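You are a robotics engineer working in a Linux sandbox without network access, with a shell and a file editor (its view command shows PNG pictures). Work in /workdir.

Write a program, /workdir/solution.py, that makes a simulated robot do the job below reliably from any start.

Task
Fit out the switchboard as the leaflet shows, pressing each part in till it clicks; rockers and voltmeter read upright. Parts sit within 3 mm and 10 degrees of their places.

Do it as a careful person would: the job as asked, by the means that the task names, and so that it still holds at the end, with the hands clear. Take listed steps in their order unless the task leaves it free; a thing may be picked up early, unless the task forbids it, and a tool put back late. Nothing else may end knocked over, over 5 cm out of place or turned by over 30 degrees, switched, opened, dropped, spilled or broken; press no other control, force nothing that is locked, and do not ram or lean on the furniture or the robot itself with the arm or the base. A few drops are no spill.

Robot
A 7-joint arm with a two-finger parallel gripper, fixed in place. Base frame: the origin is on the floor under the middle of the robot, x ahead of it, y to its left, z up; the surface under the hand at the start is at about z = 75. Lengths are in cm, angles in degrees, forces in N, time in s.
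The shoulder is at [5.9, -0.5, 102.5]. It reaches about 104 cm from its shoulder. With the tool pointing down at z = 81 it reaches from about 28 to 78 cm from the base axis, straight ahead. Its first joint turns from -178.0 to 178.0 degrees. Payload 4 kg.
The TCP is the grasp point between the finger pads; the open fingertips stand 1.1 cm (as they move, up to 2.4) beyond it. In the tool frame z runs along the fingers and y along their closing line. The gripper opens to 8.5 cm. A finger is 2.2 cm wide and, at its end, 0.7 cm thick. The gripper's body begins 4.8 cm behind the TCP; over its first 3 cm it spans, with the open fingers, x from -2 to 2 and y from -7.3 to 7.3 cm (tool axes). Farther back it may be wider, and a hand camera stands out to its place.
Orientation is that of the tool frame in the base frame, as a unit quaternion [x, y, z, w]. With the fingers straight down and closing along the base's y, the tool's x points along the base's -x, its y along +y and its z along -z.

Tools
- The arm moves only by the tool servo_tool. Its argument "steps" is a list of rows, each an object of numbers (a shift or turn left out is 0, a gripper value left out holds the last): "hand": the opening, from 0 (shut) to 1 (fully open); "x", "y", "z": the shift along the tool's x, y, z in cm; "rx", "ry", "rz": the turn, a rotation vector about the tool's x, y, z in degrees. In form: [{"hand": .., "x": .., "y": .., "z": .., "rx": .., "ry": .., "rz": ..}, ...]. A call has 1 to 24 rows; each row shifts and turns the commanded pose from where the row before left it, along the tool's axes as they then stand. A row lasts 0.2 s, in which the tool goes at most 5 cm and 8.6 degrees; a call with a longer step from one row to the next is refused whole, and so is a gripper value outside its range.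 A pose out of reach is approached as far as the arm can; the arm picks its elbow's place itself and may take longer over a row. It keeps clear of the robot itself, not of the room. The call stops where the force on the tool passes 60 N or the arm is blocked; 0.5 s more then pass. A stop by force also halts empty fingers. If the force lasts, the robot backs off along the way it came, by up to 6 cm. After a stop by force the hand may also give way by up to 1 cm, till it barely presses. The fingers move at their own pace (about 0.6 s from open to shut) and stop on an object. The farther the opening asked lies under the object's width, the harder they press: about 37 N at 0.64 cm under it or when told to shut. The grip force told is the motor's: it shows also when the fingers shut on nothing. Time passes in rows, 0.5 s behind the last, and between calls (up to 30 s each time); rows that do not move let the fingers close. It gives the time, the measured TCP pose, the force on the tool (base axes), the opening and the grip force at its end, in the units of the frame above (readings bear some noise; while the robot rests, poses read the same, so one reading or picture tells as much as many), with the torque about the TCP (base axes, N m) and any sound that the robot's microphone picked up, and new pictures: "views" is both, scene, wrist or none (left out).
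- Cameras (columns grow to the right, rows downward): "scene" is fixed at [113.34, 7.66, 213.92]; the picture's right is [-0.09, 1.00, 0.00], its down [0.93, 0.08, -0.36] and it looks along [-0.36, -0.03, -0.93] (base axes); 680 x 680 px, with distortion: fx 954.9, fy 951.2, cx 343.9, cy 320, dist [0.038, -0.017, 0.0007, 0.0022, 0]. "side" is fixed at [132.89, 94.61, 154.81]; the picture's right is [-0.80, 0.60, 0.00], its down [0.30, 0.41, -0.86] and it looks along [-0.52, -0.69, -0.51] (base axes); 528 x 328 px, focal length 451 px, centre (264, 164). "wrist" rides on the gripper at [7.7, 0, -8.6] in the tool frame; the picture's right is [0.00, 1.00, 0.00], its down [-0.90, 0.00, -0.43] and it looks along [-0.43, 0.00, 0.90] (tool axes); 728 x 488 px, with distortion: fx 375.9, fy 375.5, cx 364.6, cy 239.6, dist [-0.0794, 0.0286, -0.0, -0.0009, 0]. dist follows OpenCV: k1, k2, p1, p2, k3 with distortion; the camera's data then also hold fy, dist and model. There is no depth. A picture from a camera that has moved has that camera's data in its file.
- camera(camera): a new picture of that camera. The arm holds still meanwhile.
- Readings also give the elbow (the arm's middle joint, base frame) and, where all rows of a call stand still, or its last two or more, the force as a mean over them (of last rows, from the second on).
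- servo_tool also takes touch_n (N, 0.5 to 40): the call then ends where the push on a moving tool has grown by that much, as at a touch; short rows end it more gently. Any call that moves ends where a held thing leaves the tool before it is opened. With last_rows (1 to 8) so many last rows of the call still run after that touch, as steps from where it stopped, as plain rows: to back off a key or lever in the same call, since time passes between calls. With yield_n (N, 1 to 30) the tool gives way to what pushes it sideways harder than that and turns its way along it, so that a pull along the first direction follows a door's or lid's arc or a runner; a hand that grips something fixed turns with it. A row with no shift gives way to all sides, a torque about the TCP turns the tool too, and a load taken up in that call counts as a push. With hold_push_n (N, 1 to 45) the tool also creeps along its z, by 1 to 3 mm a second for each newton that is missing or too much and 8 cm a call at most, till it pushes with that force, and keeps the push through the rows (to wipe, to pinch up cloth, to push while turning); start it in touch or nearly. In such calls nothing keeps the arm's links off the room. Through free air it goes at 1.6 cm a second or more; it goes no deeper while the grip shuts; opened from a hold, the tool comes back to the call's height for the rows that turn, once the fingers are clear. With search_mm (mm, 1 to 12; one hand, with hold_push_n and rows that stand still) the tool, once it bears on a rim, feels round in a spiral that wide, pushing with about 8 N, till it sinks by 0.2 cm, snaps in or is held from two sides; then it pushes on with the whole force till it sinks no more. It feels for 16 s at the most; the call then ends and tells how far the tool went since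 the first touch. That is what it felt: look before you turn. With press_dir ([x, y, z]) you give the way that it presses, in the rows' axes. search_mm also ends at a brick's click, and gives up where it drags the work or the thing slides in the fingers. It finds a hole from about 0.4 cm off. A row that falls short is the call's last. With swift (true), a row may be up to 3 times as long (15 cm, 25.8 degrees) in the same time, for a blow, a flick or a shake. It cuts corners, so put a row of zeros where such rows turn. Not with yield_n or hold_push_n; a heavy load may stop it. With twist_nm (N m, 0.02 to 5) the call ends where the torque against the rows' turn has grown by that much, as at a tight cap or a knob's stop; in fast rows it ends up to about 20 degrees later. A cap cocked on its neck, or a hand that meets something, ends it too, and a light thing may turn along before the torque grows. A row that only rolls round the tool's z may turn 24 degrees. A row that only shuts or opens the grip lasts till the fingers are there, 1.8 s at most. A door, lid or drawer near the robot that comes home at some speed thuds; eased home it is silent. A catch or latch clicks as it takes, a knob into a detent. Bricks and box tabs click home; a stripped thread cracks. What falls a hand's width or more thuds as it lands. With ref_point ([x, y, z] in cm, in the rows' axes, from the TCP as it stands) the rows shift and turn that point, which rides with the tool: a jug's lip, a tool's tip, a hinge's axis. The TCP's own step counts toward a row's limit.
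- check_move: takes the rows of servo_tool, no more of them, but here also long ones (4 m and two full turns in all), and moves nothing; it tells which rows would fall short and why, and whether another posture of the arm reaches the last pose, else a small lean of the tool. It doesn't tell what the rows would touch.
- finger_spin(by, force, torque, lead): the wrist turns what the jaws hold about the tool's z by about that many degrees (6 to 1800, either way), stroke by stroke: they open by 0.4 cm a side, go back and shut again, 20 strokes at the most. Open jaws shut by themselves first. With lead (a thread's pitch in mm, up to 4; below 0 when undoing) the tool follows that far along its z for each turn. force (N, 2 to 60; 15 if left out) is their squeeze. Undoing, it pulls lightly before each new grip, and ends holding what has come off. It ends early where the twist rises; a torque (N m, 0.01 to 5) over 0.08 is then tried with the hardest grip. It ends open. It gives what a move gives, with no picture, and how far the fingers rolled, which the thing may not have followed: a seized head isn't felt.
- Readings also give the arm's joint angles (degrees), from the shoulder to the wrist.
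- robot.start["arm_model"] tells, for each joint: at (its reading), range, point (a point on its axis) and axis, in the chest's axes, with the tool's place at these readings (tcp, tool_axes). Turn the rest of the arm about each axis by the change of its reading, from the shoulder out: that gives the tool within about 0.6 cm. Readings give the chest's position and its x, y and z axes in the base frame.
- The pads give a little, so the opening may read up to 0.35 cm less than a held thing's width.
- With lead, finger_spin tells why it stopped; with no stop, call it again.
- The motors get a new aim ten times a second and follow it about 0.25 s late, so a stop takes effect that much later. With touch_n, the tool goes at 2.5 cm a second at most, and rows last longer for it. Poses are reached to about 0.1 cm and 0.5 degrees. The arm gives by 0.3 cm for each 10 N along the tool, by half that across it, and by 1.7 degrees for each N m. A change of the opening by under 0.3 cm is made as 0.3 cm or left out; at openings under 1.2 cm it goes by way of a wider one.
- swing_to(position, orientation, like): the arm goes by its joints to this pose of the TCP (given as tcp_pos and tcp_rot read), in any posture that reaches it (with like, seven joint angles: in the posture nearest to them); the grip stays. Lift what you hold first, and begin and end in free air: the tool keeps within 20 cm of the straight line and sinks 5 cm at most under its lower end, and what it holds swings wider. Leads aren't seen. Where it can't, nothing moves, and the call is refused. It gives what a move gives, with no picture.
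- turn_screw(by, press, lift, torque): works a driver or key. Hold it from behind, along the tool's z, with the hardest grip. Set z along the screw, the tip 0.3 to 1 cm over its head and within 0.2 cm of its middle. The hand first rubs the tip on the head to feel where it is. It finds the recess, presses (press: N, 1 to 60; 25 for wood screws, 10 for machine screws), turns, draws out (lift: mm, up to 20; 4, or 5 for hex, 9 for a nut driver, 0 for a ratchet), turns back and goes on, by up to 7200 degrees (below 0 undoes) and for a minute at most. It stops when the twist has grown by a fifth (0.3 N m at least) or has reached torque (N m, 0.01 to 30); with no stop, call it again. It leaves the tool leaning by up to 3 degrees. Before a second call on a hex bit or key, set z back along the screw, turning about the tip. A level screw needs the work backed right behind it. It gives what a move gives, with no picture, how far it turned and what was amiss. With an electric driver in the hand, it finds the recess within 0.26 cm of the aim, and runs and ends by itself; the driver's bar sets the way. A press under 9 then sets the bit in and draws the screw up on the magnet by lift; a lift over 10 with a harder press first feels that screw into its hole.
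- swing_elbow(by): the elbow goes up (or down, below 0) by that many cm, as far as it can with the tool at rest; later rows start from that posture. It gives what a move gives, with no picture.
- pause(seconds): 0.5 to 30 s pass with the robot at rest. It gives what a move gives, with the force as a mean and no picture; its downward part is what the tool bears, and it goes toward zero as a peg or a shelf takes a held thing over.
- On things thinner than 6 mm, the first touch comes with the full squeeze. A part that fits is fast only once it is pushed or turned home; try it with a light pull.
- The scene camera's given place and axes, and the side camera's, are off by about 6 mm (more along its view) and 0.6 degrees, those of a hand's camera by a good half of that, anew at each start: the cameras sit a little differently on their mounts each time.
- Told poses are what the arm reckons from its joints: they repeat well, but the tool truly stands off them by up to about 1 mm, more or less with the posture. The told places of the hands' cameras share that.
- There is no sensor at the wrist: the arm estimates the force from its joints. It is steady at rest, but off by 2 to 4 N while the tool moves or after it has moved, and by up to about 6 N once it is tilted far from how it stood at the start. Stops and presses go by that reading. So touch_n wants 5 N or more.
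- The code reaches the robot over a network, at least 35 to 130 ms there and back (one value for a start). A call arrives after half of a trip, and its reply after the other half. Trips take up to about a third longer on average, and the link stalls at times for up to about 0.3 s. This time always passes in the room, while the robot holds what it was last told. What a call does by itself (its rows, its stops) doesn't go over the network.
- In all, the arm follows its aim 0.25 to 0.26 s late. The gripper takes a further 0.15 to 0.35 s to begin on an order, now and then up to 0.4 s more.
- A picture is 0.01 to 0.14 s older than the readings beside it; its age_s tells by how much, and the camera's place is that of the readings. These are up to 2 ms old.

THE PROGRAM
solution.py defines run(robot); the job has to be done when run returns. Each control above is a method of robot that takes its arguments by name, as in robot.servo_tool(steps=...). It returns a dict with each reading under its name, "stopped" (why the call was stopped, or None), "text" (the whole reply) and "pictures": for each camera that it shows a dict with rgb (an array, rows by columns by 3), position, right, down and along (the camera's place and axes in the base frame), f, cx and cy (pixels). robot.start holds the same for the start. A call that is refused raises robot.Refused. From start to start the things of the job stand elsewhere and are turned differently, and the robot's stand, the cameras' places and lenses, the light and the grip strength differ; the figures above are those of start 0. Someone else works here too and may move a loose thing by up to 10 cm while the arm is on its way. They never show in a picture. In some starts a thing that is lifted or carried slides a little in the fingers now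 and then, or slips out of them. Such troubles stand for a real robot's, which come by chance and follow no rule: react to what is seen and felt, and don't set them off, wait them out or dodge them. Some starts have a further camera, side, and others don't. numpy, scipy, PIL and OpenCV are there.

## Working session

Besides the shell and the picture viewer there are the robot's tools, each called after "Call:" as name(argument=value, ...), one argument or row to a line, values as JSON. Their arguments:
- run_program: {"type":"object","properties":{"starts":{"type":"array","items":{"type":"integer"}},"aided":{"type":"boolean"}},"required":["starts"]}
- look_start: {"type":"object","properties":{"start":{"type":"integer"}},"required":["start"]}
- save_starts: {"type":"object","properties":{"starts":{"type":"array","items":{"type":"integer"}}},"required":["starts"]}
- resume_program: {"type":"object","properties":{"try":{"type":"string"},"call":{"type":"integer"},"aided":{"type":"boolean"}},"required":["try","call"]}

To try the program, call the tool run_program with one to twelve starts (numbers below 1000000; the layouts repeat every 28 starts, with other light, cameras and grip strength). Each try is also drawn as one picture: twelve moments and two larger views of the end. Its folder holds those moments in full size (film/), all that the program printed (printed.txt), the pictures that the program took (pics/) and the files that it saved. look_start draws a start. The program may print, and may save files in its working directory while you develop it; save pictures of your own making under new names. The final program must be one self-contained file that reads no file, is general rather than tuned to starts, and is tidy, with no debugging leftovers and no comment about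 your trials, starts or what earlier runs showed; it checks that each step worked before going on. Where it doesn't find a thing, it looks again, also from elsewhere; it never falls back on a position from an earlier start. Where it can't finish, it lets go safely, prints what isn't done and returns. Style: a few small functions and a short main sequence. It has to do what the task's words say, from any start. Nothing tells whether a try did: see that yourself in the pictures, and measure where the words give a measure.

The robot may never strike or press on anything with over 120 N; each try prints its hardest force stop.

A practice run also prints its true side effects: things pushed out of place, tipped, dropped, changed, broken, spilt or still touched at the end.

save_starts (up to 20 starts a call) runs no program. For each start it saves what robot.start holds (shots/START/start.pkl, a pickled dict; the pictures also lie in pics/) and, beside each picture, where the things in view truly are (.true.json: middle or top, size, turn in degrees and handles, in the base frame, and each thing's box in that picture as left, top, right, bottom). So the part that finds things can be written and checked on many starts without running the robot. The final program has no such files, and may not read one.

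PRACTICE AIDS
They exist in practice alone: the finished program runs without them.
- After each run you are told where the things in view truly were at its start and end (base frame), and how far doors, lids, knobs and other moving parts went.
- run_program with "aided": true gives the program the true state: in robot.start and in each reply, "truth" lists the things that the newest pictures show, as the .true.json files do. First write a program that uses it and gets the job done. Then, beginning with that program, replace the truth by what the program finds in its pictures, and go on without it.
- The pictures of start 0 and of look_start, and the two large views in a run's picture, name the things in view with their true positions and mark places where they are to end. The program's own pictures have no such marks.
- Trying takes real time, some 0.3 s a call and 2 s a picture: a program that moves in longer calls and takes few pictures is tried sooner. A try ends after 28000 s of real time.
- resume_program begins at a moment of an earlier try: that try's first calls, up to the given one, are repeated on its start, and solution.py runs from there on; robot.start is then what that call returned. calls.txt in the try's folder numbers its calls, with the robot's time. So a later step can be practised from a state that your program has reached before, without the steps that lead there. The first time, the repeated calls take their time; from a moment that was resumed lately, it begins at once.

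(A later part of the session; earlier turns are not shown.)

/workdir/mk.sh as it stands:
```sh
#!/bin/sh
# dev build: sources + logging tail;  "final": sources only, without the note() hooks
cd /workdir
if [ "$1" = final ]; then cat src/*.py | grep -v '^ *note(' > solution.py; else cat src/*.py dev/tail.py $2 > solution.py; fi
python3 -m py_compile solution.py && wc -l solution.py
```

Call:
resume_program(
  try="runs/032_start148",
  call=462,
  aided=true,
)

```text
start 148: the program ran to its end; ended at 823 s after 68 calls; force stops 0; side effects: none; picture: runs/033_start148/film.png
truly, at the start (base frame, cm): switchboard case middle [63.0, 3.4, 77.3], turned -180.0 degrees; round voltmeter middle [58.5, -25.1, 77.4], turned -68.0 degrees; black power outlet middle [70.4, -21.4, 77.4], turned 88.0 degrees; red outlet cap middle [51.8, -26.0, 76.8], turned -156.0 degrees; green rocker middle [46.1, -17.8, 77.1], turned 131.0 degrees; white rocker middle [56.2, -34.0, 77.5], turned 86.0 degrees; blue rocker middle [45.5, -10.6, 76.2], turned 162.0 degrees; red rocker middle [64.6, -15.8, 77.1], turned 14.0 degrees; yellow rocker middle [56.3, -17.1, 77.1], turned 13.0 degrees; orange breaker middle [57.3, 35.5, 77.5], turned 88.0 degrees; orange breaker middle [57.0, 26.8, 77.5], turned 88.0 degrees; red breaker middle [56.9, 22.4, 77.5], turned 88.0 degrees; red breaker middle [57.4, 39.9, 77.5], turned 88.0 degrees; blue breaker middle [57.1, 31.1, 77.5], turned 88.0 degrees; clear breaker cover middle [45.0, 39.1, 77.3], turned -118.0 degrees; switchboard leaflet middle [31.5, 2.5, 88.3], turned 90.0 degrees
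truly, at the end (base frame, cm): switchboard case middle [63.0, 3.4, 77.3], turned -180.0 degrees; round voltmeter middle [68.0, -3.3, 78.8], turned -179.0 degrees; black power outlet middle [58.0, -3.4, 78.8], turned 103.0 degrees; red outlet cap middle [58.0, -3.4, 80.4], turned -128.0 degrees; green rocker middle [71.8, 3.1, 78.9], turned -180.0 degrees; white rocker middle [67.4, 3.0, 78.9], turned -179.0 degrees; blue rocker middle [63.0, 3.0, 78.9], turned -180.0 degrees; red rocker middle [58.6, 3.0, 78.9], turned -180.0 degrees; yellow rocker middle [54.2, 3.0, 78.9], turned -180.0 degrees; orange breaker middle [67.3, 9.8, 79.2], turned -179.0 degrees; orange breaker middle [71.7, 9.9, 79.2], turned -180.0 degrees; red breaker middle [62.9, 9.8, 79.2], turned -180.0 degrees; red breaker middle [58.5, 9.8, 79.2], turned -180.0 degrees; blue breaker middle [54.1, 9.8, 79.2], turned -180.0 degrees; clear breaker cover middle [45.0, 39.0, 77.3], turned -118.0 degrees; switchboard leaflet middle [31.5, 2.5, 88.3], turned 90.0 degrees
blue breaker: it slipped out
blue breaker True
t 823.2 pics 13
```

```bash
cd /workdir && cut -c1-170 runs/033_start148/trace.txt | head -60; ./mk.sh dev dev/gapdrop.py
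```

```text
 721.0    #1 servo_tool n=3  p=[52.01 17.53 83.83] F=[-0.9  1.2 -0.7] gap=8.51 el=136 j3=-24 j7=83 
 722.6    #3 servo_tool n=5  p=[61.77 14.33 83.79] F=[ 0.3  2.  -1.2] gap=8.51 el=133 j3=-19 j7=77 
 722.6 update 0 blue breaker size 22 cpu 0.9 seen [-0.05  0.    0.05] tilt 90/90 yaw -6/43
 722.6 PLAN 1 blue breaker ROUGH Z w3.7+1.5 tilt 0>0 readable False tip [ 0.2  -0.03  0.32] pick [58.72 16.31 77.46] place [63.56 25.4  78.36] cpu 3.6
 728.6    #5 servo_tool n=1  p=[61.77 14.33 83.81] F=[ 0.4  2.  -1.1] gap=5.24 el=133 j3=-19 j7=77 
 730.8    #6 servo_tool n=8  p=[58.84 16.36 80.47] F=[ 2.8  1.  -0.3] gap=5.24 el=131 j3=-5 j7=70 
 730.8 hover 2 sup 0.85 [-0.05  0.    0.05] tilt 90/90 yaw -6/43
 730.8 refit 3 [-0.04 -0.02  0.05] tilt 90/90 yaw -50/43
 732.9    #8 servo_tool n=7 {'touch_n': 7} p=[58.67 16.25 77.46] F=[ 1.9  1.1 -0.5] gap=5.24 el=130 j3=-5 j7=70 
 734.6    #9 servo_tool n=1  p=[58.73 16.22 77.48] F=[3.  1.  1.7] gap=3.64 el=130 j3=-5 j7=69 
 735.7    #10 servo_tool n=3  p=[58.63 16.25 80.44] F=[ 2.5  1.4 -1.1] gap=3.64 el=131 j3=-5 j7=69 
 737.1    #11 servo_tool n=6  p=[63.58 25.42 81.43] F=[-0.2  1.2  0. ] gap=1.99 el=126 j3=-4 j7=58 stopped in row 5: the held thing left the tool; the commanded pose is n
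 737.9    #12 servo_tool n=1  p=[63.58 25.42 81.44] F=[0.1 1.4 0.2] gap=0.0 el=126 j3=-4 j7=59 
 737.9 SETBACK blue breaker <run_path>.Setback: it slipped out
 739.0    #13 servo_tool n=1  p=[63.58 25.42 81.45] F=[0.1 1.3 0.1] gap=5.21 el=126 j3=-4 j7=59 
 740.3    #14 servo_tool n=4  p=[63.54 25.42 86.  ] F=[ 1.9 -0.3 -1.3] gap=5.21 el=128 j3=-4 j7=59 
 741.5    #15 servo_tool n=1  p=[63.54 25.42 85.99] F=[ 2.  -0.3 -1.4] gap=8.51 el=128 j3=-4 j7=59 
 744.6    #16 servo_tool n=12  p=[58.67 22.82 85.14] F=[ 0.9  0.4 -2.8] gap=8.51 el=132 j3=29 j7=-31 
 746.4    #17 servo_tool n=6  p=[56.12 23.36 84.74] F=[2.  2.  0.8] gap=8.51 el=132 j3=41 j7=-57 
 748.4    #18 swing_elbow n=0 {'by': 30} p=[56.14 23.36 84.76] F=[1.1 2.5 0.8] gap=8.51 el=135 j3=13 j7=-85 
 750.1    #20 servo_tool n=5  p=[60.65 32.73 84.7 ] F=[1.  0.5 0.4] gap=8.51 el=131 j3=8 j7=-78 
 750.1 update 4 blue breaker size 22 cpu 0.8 seen [-0.06 -0.01  0.05] tilt 90/90 yaw 115/-143
 752.3    #22 servo_tool n=4  p=[65.28 36.16 84.72] F=[ 1.2  1.8 -1. ] gap=8.51 el=127 j3=6 j7=-74 
 754.0    #24 servo_tool n=5  p=[60.94 26.66 84.76] F=[ 0.8  0.4 -1.1] gap=8.51 el=132 j3=10 j7=-81 
 754.0 update 5 blue breaker size 22 cpu 0.7 seen [-0.07 -0.01  0.05] tilt 90/90 yaw 128/-143
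 754.0 PLAN 6 blue breaker mat Y w2.0+1.5 tilt 45>45 readable False tip [0.6  0.   0.68] pick [68.53 26.82 78.57] place [57.   28.81 79.75] cpu 1.2
 757.3    #26 servo_tool n=1  p=[60.94 26.67 84.75] F=[ 1.1  0.3 -1.1] gap=3.53 el=132 j3=10 j7=-81 
 760.3    #27 servo_tool n=12  p=[61.27 25.36 83.83] F=[ 1.6  1.8 -1. ] gap=3.53 el=125 j3=-34 j7=19 
 761.6    #28 swing_elbow n=0 {'by': 30} p=[61.16 25.4  83.73] F=[ 1.2  1.2 -0.3] gap=3.53 el=126 j3=-21 j7=26 
 764.3    #29 servo_tool n=11  p=[68.48 26.83 81.54] F=[ 0.8  1.2 -2.2] gap=3.53 el=114 j3=-47 j7=92 
 767.0    #30 swing_elbow n=0 {'by': 30} p=[68.48 26.85 81.55] F=[ 0.2  1.1 -2.6] gap=3.53 el=115 j3=-46 j7=93 
 767.0 hover 7 sup 0.79 [-0.07 -0.01  0.05] tilt 90/90 yaw 128/-143
 767.0 refit 8 [-0.03 -0.    0.05] tilt 90/90 yaw 114/-143
 768.9    #32 servo_tool n=6 {'touch_n': 7} p=[68.57 26.86 78.53] F=[ 0.   0.7 -1.9] gap=3.53 el=112 j3=-46 j7=95 
 770.2    #33 servo_tool n=1  p=[68.57 26.85 78.54] F=[ 0.   0.6 -1.6] gap=1.99 el=112 j3=-46 j7=95 
 771.4    #34 servo_tool n=3  p=[68.63 26.88 81.58] F=[ 1.3  1.  -3.1] gap=1.99 el=114 j3=-46 j7=94 
 773.7    #35 swing_elbow n=0 {'by': 30} p=[68.63 26.92 81.6 ] F=[ 1.5  2.  -3.5] gap=1.99 el=119 j3=-6 j7=112 
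 776.8    #36 servo_tool n=12  p=[64.19 28.93 84.09] F=[ 0.4  1.9 -3.3] gap=1.99 el=125 j3=4 j7=38 
 779.8    #37 servo_tool n=12  p=[57.87 28.86 84.67] F=[ 1.9  0.7 -1.2] gap=1.99 el=130 j3=15 j7=-39 
 781.1    #38 servo_tool n=4  p=[56.99 28.65 82.74] F=[-0.6  1.2 -0.5] gap=1.99 el=129 j3=15 j7=-46 
 781.1 carried 9 sup 0.38 case 0.00 [-0.07 -0.04 -0.06] tilt 0/0 yaw -91/-91
 783.0    #40 servo_tool n=6 {'touch_n': 7} p=[56.96 28.82 80.04] F=[ 0.1 -0.2 -0.7] gap=1.99 el=128 j3=13 j7=-42 
 784.5    #41 servo_tool n=5 {'hold_push_n': 9} p=[56.99 28.8  79.96] F=[-2.4 -2.1  9.1] gap=1.99 el=128 j3=13 j7=-42 
 786.0    #42 servo_tool n=5 {'hold_push_n': 3} p=[56.99 28.81 79.97] F=[-0.7 -1.   2.8] gap=1.99 el=128 j3=13 j7=-42 
 787.0    #43 servo_tool n=1  p=[57.06 28.81 79.96] F=[ 0.3 -0.5  2.2] gap=2.8 el=128 j3=13 j7=-42 
 787.9    #44 servo_tool n=2  p=[57.01 28.94 82.82] F=[ 0.7 -0.2 -3.1] gap=2.8 el=130 j3=14 j7=-46 
 789.5    #45 servo_tool n=1  p=[57.01 28.94 82.79] F=[ 0.9 -0.3 -3.4] gap=8.51 el=130 j3=14 j7=-46 
 792.5    #46 servo_tool n=12  p=[47.97 25.32 85.76] F=[ 1.9  1.5 -1.9] gap=8.51 el=135 j3=36 j7=-60 
 793.8    #47 servo_tool n=4  p=[50.02 27.96 86.07] F=[-0.1  1.2 -2.3] gap=8.51 el=135 j3=40 j7=-61 
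 795.3    #48 swing_elbow n=0 {'by': 30} p=[50.04 27.96 86.07] F=[-0.6  0.4 -1.6] gap=8.51 el=136 j3=25 j7=-77 
 796.9    #50 servo_tool n=5  p=[53.29 37.92 85.93] F=[ 0.3  0.1 -1. ] gap=8.51 el=132 j3=20 j7=-72 
 796.9 update 10 blue breaker size 22 cpu 0.8 seen [-0.04  0.07  0.06] tilt 0/0 yaw -92/-91
 796.9 PLAN 11 blue breaker seat Y w2.0+1.5 tilt 0>0 readable True tip [-0.   0.   0.8] pick [56.96 31.17 80.58] place [54.07  9.8  82.23] cpu 0.2
 799.6    #52 servo_tool n=1  p=[53.28 37.91 85.95] F=[ 0.2  0.2 -1. ] gap=3.47 el=132 j3=20 j7=-72 
 802.6    #53 servo_tool n=12  p=[56.27 31.85 84.11] F=[ 0.   1.6 -1.4] gap=3.47 el=130 j3=-14 j7=22 
 804.2    #54 servo_tool n=5  p=[56.92 31.18 83.58] F=[ 1.7  0.4 -0.6] gap=3.47 el=129 j3=-22 j7=45 
 804.2 hover 12 sup 0.52 [-0.04  0.07  0.06] tilt 0/0 yaw -92/-91
 804.2 refit 13 [0.01 0.04 0.06] tilt 0/0 yaw -92/-91
 806.3    #56 servo_tool n=7 {'touch_n': 7} p=[56.98 31.1  80.58] F=[ 0.7  0.3 -1.6] gap=3.47 el=127 j3=-21 j7=44 
 807.4    #57 servo_tool n=1  p=[57.04 31.12 80.6 ] F=[ 0.8  0.8 -1. ] gap=1.99 el=127 j3=-21 j7=44 
1827 solution.py
```

Call:
run_program(
  starts=[100,101,102,103,104,107,111,116],
  aided=true,
)

```text
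start 100: the program ran to its end; ended at 662 s after 421 calls; force stops 0; side effects: none; picture: runs/034_start100/film.png
truly, at the start (base frame, cm): switchboard case middle [69.0, -1.4, 77.3], turned 172.0 degrees; round voltmeter middle [58.0, -26.0, 77.4], turned 161.0 degrees; black power outlet middle [48.3, -30.3, 77.4], turned 37.0 degrees; red outlet cap middle [46.9, -24.7, 76.8], turned 2.0 degrees; green rocker middle [46.8, -19.0, 77.1], turned -174.0 degrees; white rocker middle [56.4, -17.0, 76.5], turned 83.0 degrees; blue rocker middle [71.0, -21.6, 76.7], turned 6.0 degrees; red rocker middle [57.6, -36.3, 77.1], turned 16.0 degrees; yellow rocker middle [48.6, -37.8, 77.5], turned 92.0 degrees; orange breaker middle [58.1, 30.3, 77.5], turned 91.0 degrees; orange breaker middle [58.2, 21.5, 77.5], turned 91.0 degrees; red breaker middle [58.3, 17.1, 77.5], turned 91.0 degrees; red breaker middle [58.1, 34.7, 77.5], turned 91.0 degrees; blue breaker middle [58.2, 25.9, 77.5], turned 91.0 degrees; clear breaker cover middle [49.7, 25.8, 77.3], turned 91.0 degrees; switchboard leaflet middle [31.5, -0.6, 88.3], turned 90.0 degrees
truly, at the end (base frame, cm): switchboard case middle [69.0, -1.4, 77.3], turned 172.0 degrees; round voltmeter middle [58.0, -26.0, 77.4], turned 161.0 degrees; black power outlet middle [48.3, -30.3, 77.4], turned 37.0 degrees; red outlet cap middle [46.9, -24.7, 76.8], turned 2.0 degrees; green rocker middle [46.8, -19.0, 77.1], turned -174.0 degrees; white rocker middle [56.4, -17.0, 76.5], turned 83.0 degrees; blue rocker middle [71.0, -21.6, 76.7], turned 6.0 degrees; red rocker middle [57.6, -36.3, 77.1], turned 16.0 degrees; yellow rocker middle [48.6, -37.8, 77.5], turned 92.0 degrees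; orange breaker middle [74.3, 4.3, 79.2], turned 172.0 degrees; orange breaker middle [78.6, 3.6, 79.2], turned 172.0 degrees; red breaker middle [69.9, 4.9, 79.2], turned 172.0 degrees; red breaker middle [65.6, 5.5, 79.2], turned 172.0 degrees; blue breaker middle [61.2, 6.2, 79.2], turned 172.0 degrees; clear breaker cover middle [49.5, 25.6, 77.3], turned 91.0 degrees; breaker board middle [58.0, 25.7, 76.2], turned 91.0 degrees
orange breaker: it slipped out
orange breaker: it slipped out
red breaker: it slipped out
red breaker: it slipped out
blue breaker: it slipped out
blue breaker: the grip is 0.0 cm wide
t 661.7 pics 91

start 101: the program ran to its end; ended at 605 s after 383 calls; force stops 0; side effects: none; picture: runs/034_start101/film.png
truly, at the start (base frame, cm): switchboard case middle [48.4, -52.0, 77.3], turned 45.0 degrees; round voltmeter middle [19.1, -66.9, 77.4], turned -177.0 degrees; black power outlet middle [28.5, -79.4, 77.4], turned 45.0 degrees; red outlet cap middle [33.4, -65.3, 76.8], turned -64.0 degrees; green rocker middle [31.1, -59.8, 77.1], turned -20.0 degrees; white rocker middle [21.1, -76.2, 77.5], turned 45.0 degrees; blue rocker middle [11.8, -68.5, 77.1], turned -109.0 degrees; red rocker middle [30.0, -51.4, 76.2], turned 151.0 degrees; yellow rocker middle [39.2, -67.9, 77.1], turned -159.0 degrees; orange breaker middle [68.2, -27.2, 77.5], turned 46.0 degrees; orange breaker middle [62.1, -33.5, 77.5], turned 46.0 degrees; red breaker middle [59.0, -36.6, 77.5], turned 46.0 degrees; red breaker middle [71.3, -24.0, 77.5], turned 46.0 degrees; blue breaker middle [65.1, -30.3, 77.5], turned 46.0 degrees; clear breaker cover middle [59.1, -24.4, 77.3], turned 46.0 degrees; switchboard leaflet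 middle [30.3, -28.9, 88.3], turned 44.0 degrees
truly, at the end (base frame, cm): switchboard case middle [48.4, -52.0, 77.3], turned 45.0 degrees; round voltmeter middle [19.1, -66.9, 77.4], turned -177.0 degrees; black power outlet middle [28.5, -79.4, 77.4], turned 45.0 degrees; red outlet cap middle [33.4, -65.3, 76.8], turned -64.0 degrees; green rocker middle [31.1, -59.8, 77.1], turned -20.0 degrees; white rocker middle [21.1, -76.2, 77.5], turned 45.0 degrees; blue rocker middle [11.8, -68.5, 77.1], turned -109.0 degrees; red rocker middle [30.0, -51.4, 76.2], turned 151.0 degrees; yellow rocker middle [39.2, -67.9, 77.1], turned -159.0 degrees; orange breaker middle [49.9, -59.6, 79.2], turned 45.0 degrees; orange breaker middle [46.7, -62.7, 79.2], turned -134.0 degrees; red breaker middle [56.1, -53.4, 79.2], turned -135.0 degrees; red breaker middle [53.0, -56.5, 79.2], turned 45.0 degrees; blue breaker middle [53.9, -38.0, 75.3], turned -35.0 degrees; clear breaker cover middle [59.0, -24.4, 77.3], turned 46.0 degrees; breaker board middle [65.0, -30.3, 76.2], turned 46.0 degrees
orange breaker: it slipped out
orange breaker: it slipped out
red breaker: it slipped out
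red breaker: it slipped out
blue breaker: it slipped out
blue breaker: there is no way to take it
blue breaker: there is no way to take it
blue breaker: there is no way to take it
blue breaker: there is no way to take it
blue breaker: there is no way to take it
blue breaker: the grip is 0.0 cm wide
FAILED blue breaker
t 604.6 pics 83

start 102: the program ran to its end; ended at 674 s after 375 calls; force stops 0; side effects: none; picture: runs/034_start102/film.png
truly, at the start (base frame, cm): switchboard case middle [53.1, -53.4, 77.3], turned 127.0 degrees; round voltmeter middle [39.6, -67.4, 77.4], turned -114.0 degrees; black power outlet middle [25.1, -74.6, 77.4], turned 45.0 degrees; red outlet cap middle [32.5, -55.4, 76.0], turned -117.0 degrees; green rocker middle [35.0, -63.6, 77.1], turned 160.0 degrees; white rocker middle [14.9, -71.5, 77.1], turned 54.0 degrees; blue rocker middle [17.4, -63.6, 77.1], turned 131.0 degrees; red rocker middle [25.6, -48.4, 76.2], turned -56.0 degrees; yellow rocker middle [22.5, -65.7, 77.1], turned 79.0 degrees; orange breaker middle [66.4, -23.4, 77.5], turned 45.0 degrees; orange breaker middle [60.2, -29.6, 77.5], turned 45.0 degrees; red breaker middle [57.1, -32.7, 77.5], turned 45.0 degrees; red breaker middle [69.5, -20.3, 77.5], turned 45.0 degrees; blue breaker middle [63.3, -26.5, 77.5], turned 45.0 degrees; clear breaker cover middle [58.4, -12.4, 77.3], turned -157.0 degrees; switchboard leaflet middle [22.6, -30.1, 88.3], turned 42.0 degrees
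truly, at the end (base frame, cm): switchboard case middle [53.1, -53.4, 77.3], turned 127.0 degrees; round voltmeter middle [39.6, -67.4, 77.4], turned -114.0 degrees; black power outlet middle [25.1, -74.6, 77.4], turned 45.0 degrees; red outlet cap middle [32.5, -55.4, 76.0], turned -117.0 degrees; green rocker middle [35.0, -63.6, 77.1], turned 160.0 degrees; white rocker middle [14.9, -71.5, 77.1], turned 54.0 degrees; blue rocker middle [17.4, -63.6, 77.1], turned 131.0 degrees; red rocker middle [25.6, -48.4, 76.2], turned -56.0 degrees; yellow rocker middle [22.5, -65.7, 77.1], turned 79.0 degrees; orange breaker middle [60.9, -53.0, 79.2], turned 127.0 degrees; orange breaker middle [63.5, -56.6, 79.2], turned 127.0 degrees; red breaker middle [54.2, -35.8, 75.8], turned 45.0 degrees; red breaker middle [58.2, -49.5, 79.2], turned 127.0 degrees; blue breaker middle [57.0, -39.3, 75.3], turned -43.0 degrees; clear breaker cover middle [58.2, -12.2, 77.2], turned -157.0 degrees; breaker board middle [63.1, -26.4, 76.2], turned 45.0 degrees
orange breaker: it slipped out
orange breaker: it slipped out
orange breaker: it has moved
red breaker: it slipped out
red breaker: it slipped out
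red breaker: there is no way to take it
red breaker: there is no way to take it
red breaker: there is no way to take it
red breaker: there is no way to take it
red breaker: there is no way to take it
red breaker: there is no way to take it
FAILED red breaker
blue breaker: it slipped out
blue breaker: there is no way to take it
blue breaker: there is no way to take it
blue breaker: there is no way to take it
blue breaker: there is no way to take it
blue breaker: the grip is 0.0 cm wide
blue breaker: there is no way to take it
FAILED blue breaker
t 674.2 pics 91

start 103: the program ran to its end; ended at 854 s after 531 calls; force stops 0; side effects: none; picture: runs/034_start103/film.png
truly, at the start (base frame, cm): switchboard case middle [68.3, 9.3, 77.3], turned -88.0 degrees; round voltmeter middle [58.0, -21.0, 77.4], turned 90.0 degrees; black power outlet middle [74.4, -10.9, 76.7], turned 90.0 degrees; red outlet cap middle [66.0, -14.4, 76.8], turned -128.0 degrees; green rocker middle [51.2, -12.0, 77.1], turned -100.0 degrees; white rocker middle [56.1, -26.9, 77.1], turned 50.0 degrees; blue rocker middle [50.5, -17.3, 77.1], turned -70.0 degrees; red rocker middle [58.8, -7.1, 76.8], turned 162.0 degrees; yellow rocker middle [44.3, -27.1, 76.8], turned -164.0 degrees; orange breaker middle [57.1, 41.1, 77.5], turned 91.0 degrees; orange breaker middle [57.3, 32.3, 77.5], turned 91.0 degrees; red breaker middle [57.4, 27.9, 77.5], turned 91.0 degrees; red breaker middle [57.1, 45.5, 77.5], turned 91.0 degrees; blue breaker middle [57.2, 36.7, 77.5], turned 91.0 degrees; clear breaker cover middle [48.7, 36.5, 77.3], turned 91.0 degrees; switchboard leaflet middle [31.1, 12.4, 88.3], turned 89.0 degrees
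truly, at the end (base frame, cm): switchboard case middle [68.3, 9.3, 77.3], turned -88.0 degrees; round voltmeter middle [58.0, -21.0, 77.4], turned 90.0 degrees; black power outlet middle [74.4, -10.9, 76.7], turned 90.0 degrees; red outlet cap middle [66.0, -14.4, 76.8], turned -128.0 degrees; green rocker middle [51.2, -12.0, 77.1], turned -100.0 degrees; white rocker middle [56.1, -26.9, 77.1], turned 50.0 degrees; blue rocker middle [50.5, -17.3, 77.1], turned -70.0 degrees; red rocker middle [58.8, -7.1, 76.8], turned 162.0 degrees; yellow rocker middle [44.3, -27.1, 76.8], turned -164.0 degrees; orange breaker middle [61.7, 17.9, 79.2], turned 92.0 degrees; orange breaker middle [61.8, 13.5, 79.2], turned -88.0 degrees; red breaker middle [61.9, 9.1, 79.2], turned -89.0 degrees; red breaker middle [62.0, 4.7, 79.2], turned -88.0 degrees; blue breaker middle [69.5, 0.6, 78.5], turned 92.0 degrees; clear breaker cover middle [48.7, 36.4, 77.3], turned 91.0 degrees; switchboard leaflet middle [31.1, 12.4, 88.3], turned 89.0 degrees
orange breaker: it slipped out
orange breaker: it slipped out
red breaker: it slipped out
red breaker: it slipped out
blue breaker: it slipped out
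blue breaker: the grip is 0.0 cm wide
blue breaker: the grip is 0.0 cm wide
blue breaker: it has moved
blue breaker: the fingers met something
blue breaker: the grip is 0.0 cm wide
blue breaker: it was not found
FAILED blue breaker
t 853.7 pics 114

start 104: the program ran to its end; ended at 692 s after 430 calls; force stops 0; side effects: none; picture: runs/034_start104/film.png
truly, at the start (base frame, cm): switchboard case middle [62.0, 3.6, 77.3], turned 90.0 degrees; round voltmeter middle [58.0, -26.0, 77.4], turned 90.0 degrees; black power outlet middle [66.9, -15.0, 77.4], turned 79.0 degrees; red outlet cap middle [65.5, -22.0, 76.8], turned 90.0 degrees; green rocker middle [48.8, -16.5, 77.1], turned 74.0 degrees; white rocker middle [52.2, -28.5, 77.1], turned 93.0 degrees; blue rocker middle [49.9, -23.3, 77.1], turned -17.0 degrees; red rocker middle [55.5, -18.2, 77.1], turned -1.0 degrees; yellow rocker middle [51.7, -34.6, 77.1], turned -46.0 degrees; orange breaker middle [58.0, 35.3, 77.5], turned 88.0 degrees; orange breaker middle [57.8, 26.5, 77.5], turned 88.0 degrees; red breaker middle [57.7, 22.1, 77.5], turned 88.0 degrees; red breaker middle [58.2, 39.7, 77.5], turned 88.0 degrees; blue breaker middle [57.9, 30.9, 77.5], turned 88.0 degrees; clear breaker cover middle [44.6, 40.4, 76.8], turned 54.0 degrees; breaker board middle [57.9, 30.9, 76.2], turned 88.0 degrees
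truly, at the end (base frame, cm): switchboard case middle [62.0, 3.6, 77.3], turned 90.0 degrees; round voltmeter middle [58.0, -26.0, 77.4], turned 90.0 degrees; black power outlet middle [66.9, -15.0, 77.4], turned 79.0 degrees; red outlet cap middle [65.5, -22.0, 76.8], turned 90.0 degrees; green rocker middle [48.8, -16.5, 77.1], turned 74.0 degrees; white rocker middle [52.2, -28.5, 77.1], turned 93.0 degrees; blue rocker middle [49.9, -23.3, 77.1], turned -17.0 degrees; red rocker middle [55.5, -18.2, 77.1], turned -1.0 degrees; yellow rocker middle [51.7, -34.6, 77.1], turned -46.0 degrees; orange breaker middle [68.4, -0.8, 79.2], turned 90.0 degrees; orange breaker middle [68.4, -5.2, 79.2], turned 90.0 degrees; red breaker middle [68.5, 8.0, 79.2], turned 90.0 degrees; red breaker middle [68.4, 3.6, 79.2], turned 91.0 degrees; blue breaker middle [57.8, 30.7, 77.5], turned -92.0 degrees; clear breaker cover middle [44.6, 40.4, 76.8], turned 54.0 degrees; breaker board middle [57.8, 30.7, 76.2], turned 88.0 degrees
orange breaker: it slipped out
orange breaker: it has moved
orange breaker: it slipped out
orange breaker: it has moved
red breaker: it slipped out
red breaker: it slipped out
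red breaker: it has moved
red breaker: it could not be set down there
blue breaker: it slipped out
blue breaker: stopped on the way: stopped in row 7: the arm was blocked (upper arm on something outside); the commanded pose is now the measured one
blue breaker: the fingers met something
blue breaker: stopped on the way: stopped in row 4: the arm was blocked (upper arm on something outside); the commanded pose is now the measured one
blue breaker: stopped on the way: stopped in row 2: the arm was blocked (upper arm on something outside); the commanded pose is now the measured one
blue breaker: the fingers met something
blue breaker: stopped on the way: stopped in row 4: the arm was blocked (upper arm on something outside); the commanded pose is now the measured one
FAILED blue breaker
t 692.5 pics 89

start 107: the program ran to its end; ended at 572 s after 356 calls; force stops 0; side effects: none; picture: runs/034_start107/film.png
truly, at the start (base frame, cm): switchboard case middle [46.5, -51.8, 77.3], turned 48.0 degrees; round voltmeter middle [24.5, -68.2, 77.4], turned 104.0 degrees; black power outlet middle [28.7, -78.1, 77.4], turned 45.0 degrees; red outlet cap middle [34.3, -72.5, 76.8], turned 45.0 degrees; green rocker middle [19.1, -64.7, 77.1], turned -121.0 degrees; white rocker middle [17.4, -68.7, 77.1], turned 48.0 degrees; blue rocker middle [22.3, -54.0, 76.6], turned 135.0 degrees; red rocker middle [27.8, -58.8, 77.1], turned -48.0 degrees; yellow rocker middle [35.4, -66.2, 77.1], turned 160.0 degrees; orange breaker middle [69.7, -25.9, 77.5], turned 45.0 degrees; orange breaker middle [63.5, -32.2, 77.5], turned 45.0 degrees; red breaker middle [60.5, -35.3, 77.5], turned 45.0 degrees; red breaker middle [72.8, -22.8, 77.5], turned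 45.0 degrees; blue breaker middle [66.6, -29.0, 77.5], turned 45.0 degrees; clear breaker cover middle [60.6, -23.1, 77.3], turned 45.0 degrees; switchboard leaflet middle [33.7, -26.2, 88.3], turned 42.0 degrees
truly, at the end (base frame, cm): switchboard case middle [44.0, -50.3, 77.3], turned 47.0 degrees; round voltmeter middle [24.5, -68.2, 77.4], turned 104.0 degrees; black power outlet middle [28.7, -78.1, 77.4], turned 45.0 degrees; red outlet cap middle [34.3, -72.5, 76.8], turned 45.0 degrees; green rocker middle [19.1, -64.7, 77.1], turned -121.0 degrees; white rocker middle [17.4, -68.7, 77.1], turned 48.0 degrees; blue rocker middle [22.3, -54.0, 76.6], turned 135.0 degrees; red rocker middle [27.8, -58.8, 77.1], turned -48.0 degrees; yellow rocker middle [35.4, -66.2, 77.1], turned 160.0 degrees; orange breaker middle [45.7, -57.9, 79.2], turned 48.0 degrees; orange breaker middle [42.7, -61.1, 79.2], turned 47.0 degrees; red breaker middle [51.7, -51.4, 79.2], turned -133.0 degrees; red breaker middle [48.7, -54.7, 79.2], turned 47.0 degrees; blue breaker middle [62.4, -46.6, 75.3], turned 173.0 degrees; clear breaker cover middle [60.2, -23.5, 77.3], turned 45.0 degrees; breaker board middle [66.2, -29.4, 76.2], turned 46.0 degrees
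orange breaker: it slipped out
orange breaker: it slipped out
red breaker: it slipped out
red breaker: the grip is 0.0 cm wide
red breaker: it slipped out
blue breaker: it slipped out
blue breaker: the grip is 0.0 cm wide
blue breaker: the grip is 0.0 cm wide
blue breaker: the fingers met something
blue breaker: the fingers met something
blue breaker: the fingers met something
blue breaker: the fingers met something
FAILED blue breaker
t 571.8 pics 76

start 111: the program ran to its end; ended at 898 s after 442 calls; force stops 0; side effects: none; picture: runs/034_start111/film.png
truly, at the start (base frame, cm): switchboard case middle [60.0, -8.1, 77.3], turned 91.0 degrees; round voltmeter middle [51.4, -33.6, 77.4], turned -8.0 degrees; black power outlet middle [71.4, -28.7, 77.4], turned 131.0 degrees; red outlet cap middle [45.3, -21.7, 76.0], turned -69.0 degrees; green rocker middle [50.0, -29.0, 77.5], turned 90.0 degrees; white rocker middle [59.5, -37.4, 77.1], turned 121.0 degrees; blue rocker middle [44.1, -29.6, 76.6], turned -176.0 degrees; red rocker middle [59.2, -25.7, 77.1], turned -99.0 degrees; yellow rocker middle [49.4, -39.3, 77.1], turned 10.0 degrees; orange breaker middle [57.9, 25.4, 77.5], turned 90.0 degrees; orange breaker middle [57.9, 16.6, 77.5], turned 90.0 degrees; red breaker middle [57.9, 12.2, 77.5], turned 90.0 degrees; red breaker middle [57.9, 29.8, 77.5], turned 90.0 degrees; blue breaker middle [57.9, 21.0, 77.5], turned 90.0 degrees; clear breaker cover middle [70.3, 7.8, 76.9], turned -179.0 degrees; breaker board middle [57.9, 21.0, 76.2], turned 90.0 degrees
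truly, at the end (base frame, cm): switchboard case middle [60.0, -8.2, 77.3], turned 91.0 degrees; round voltmeter middle [51.4, -33.6, 77.4], turned -8.0 degrees; black power outlet middle [71.4, -28.7, 77.4], turned 131.0 degrees; red outlet cap middle [45.3, -21.7, 76.0], turned -69.0 degrees; green rocker middle [50.0, -29.0, 77.5], turned 90.0 degrees; white rocker middle [59.5, -37.4, 77.1], turned 121.0 degrees; blue rocker middle [44.1, -29.6, 76.6], turned -176.0 degrees; red rocker middle [59.2, -25.7, 77.1], turned -99.0 degrees; yellow rocker middle [49.4, -39.3, 77.1], turned 10.0 degrees; orange breaker middle [66.6, -16.9, 79.2], turned 91.0 degrees; orange breaker middle [66.5, -12.5, 79.2], turned 91.0 degrees; red breaker middle [61.1, 4.9, 76.7], turned 91.0 degrees; red breaker middle [66.4, -3.7, 79.2], turned -91.0 degrees; blue breaker middle [66.3, 0.7, 79.2], turned 89.0 degrees; clear breaker cover middle [71.0, 7.9, 76.9], turned -179.0 degrees; breaker board middle [57.6, 21.0, 76.2], turned 91.0 degrees
orange breaker: it slipped out
orange breaker: it has moved
orange breaker: it did not click
orange breaker: it did not click
orange breaker: it slipped out
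orange breaker: the grip is 0.0 cm wide
red breaker: it slipped out
red breaker: there is no way to take it
red breaker: there is no way to take it
red breaker: there is no way to take it
red breaker: there is no way to take it
red breaker: there is no way to take it
red breaker: there is no way to take it
FAILED red breaker
red breaker: it slipped out
red breaker: there is no way to take it
blue breaker: it slipped out
blue breaker: there is no way to take it
t 897.9 pics 90

start 116: the program ran to its end; ended at 540 s after 320 calls; force stops 0; side effects: none; picture: runs/034_start116/film.png
truly, at the start (base frame, cm): switchboard case middle [61.0, -2.5, 77.3], turned 90.0 degrees; round voltmeter middle [58.0, -31.0, 77.4], turned 90.0 degrees; black power outlet middle [63.5, -21.4, 77.4], turned 89.0 degrees; red outlet cap middle [69.9, -19.2, 76.8], turned -150.0 degrees; green rocker middle [50.0, -24.0, 77.5], turned 90.0 degrees; white rocker middle [58.8, -25.4, 77.1], turned -5.0 degrees; blue rocker middle [69.6, -25.3, 77.1], turned 72.0 degrees; red rocker middle [47.2, -15.0, 76.2], turned 163.0 degrees; yellow rocker middle [59.6, -37.7, 77.1], turned 133.0 degrees; orange breaker middle [58.1, 29.2, 77.5], turned 90.0 degrees; orange breaker middle [58.2, 20.4, 77.5], turned 90.0 degrees; red breaker middle [58.2, 16.0, 77.5], turned 90.0 degrees; red breaker middle [58.1, 33.6, 77.5], turned 90.0 degrees; blue breaker middle [58.2, 24.8, 77.5], turned 90.0 degrees; clear breaker cover middle [52.2, 24.7, 77.3], turned 95.0 degrees; rocker board middle [58.5, -31.0, 75.4], turned 90.0 degrees
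truly, at the end (base frame, cm): switchboard case middle [60.9, -2.4, 77.3], turned 91.0 degrees; round voltmeter middle [58.0, -31.0, 77.4], turned 90.0 degrees; black power outlet middle [63.5, -21.4, 77.4], turned 89.0 degrees; red outlet cap middle [69.9, -19.2, 76.8], turned -150.0 degrees; green rocker middle [50.0, -24.0, 77.5], turned 90.0 degrees; white rocker middle [58.8, -25.4, 77.1], turned -5.0 degrees; blue rocker middle [69.6, -25.3, 77.1], turned 72.0 degrees; red rocker middle [47.2, -15.0, 76.2], turned 163.0 degrees; yellow rocker middle [59.6, -37.7, 77.1], turned 133.0 degrees; orange breaker middle [67.3, -6.8, 79.2], turned 91.0 degrees; orange breaker middle [67.4, -11.2, 79.2], turned 90.0 degrees; red breaker middle [67.3, -2.4, 79.2], turned 91.0 degrees; red breaker middle [67.2, 2.0, 79.2], turned 92.0 degrees; blue breaker middle [67.2, 6.4, 79.2], turned 91.0 degrees; clear breaker cover middle [52.2, 24.7, 77.3], turned 95.0 degrees; breaker board middle [58.2, 24.9, 76.2], turned 91.0 degrees
orange breaker: it slipped out
orange breaker: it slipped out
red breaker: it slipped out
red breaker: it slipped out
blue breaker: it slipped out
t 539.9 pics 66
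```

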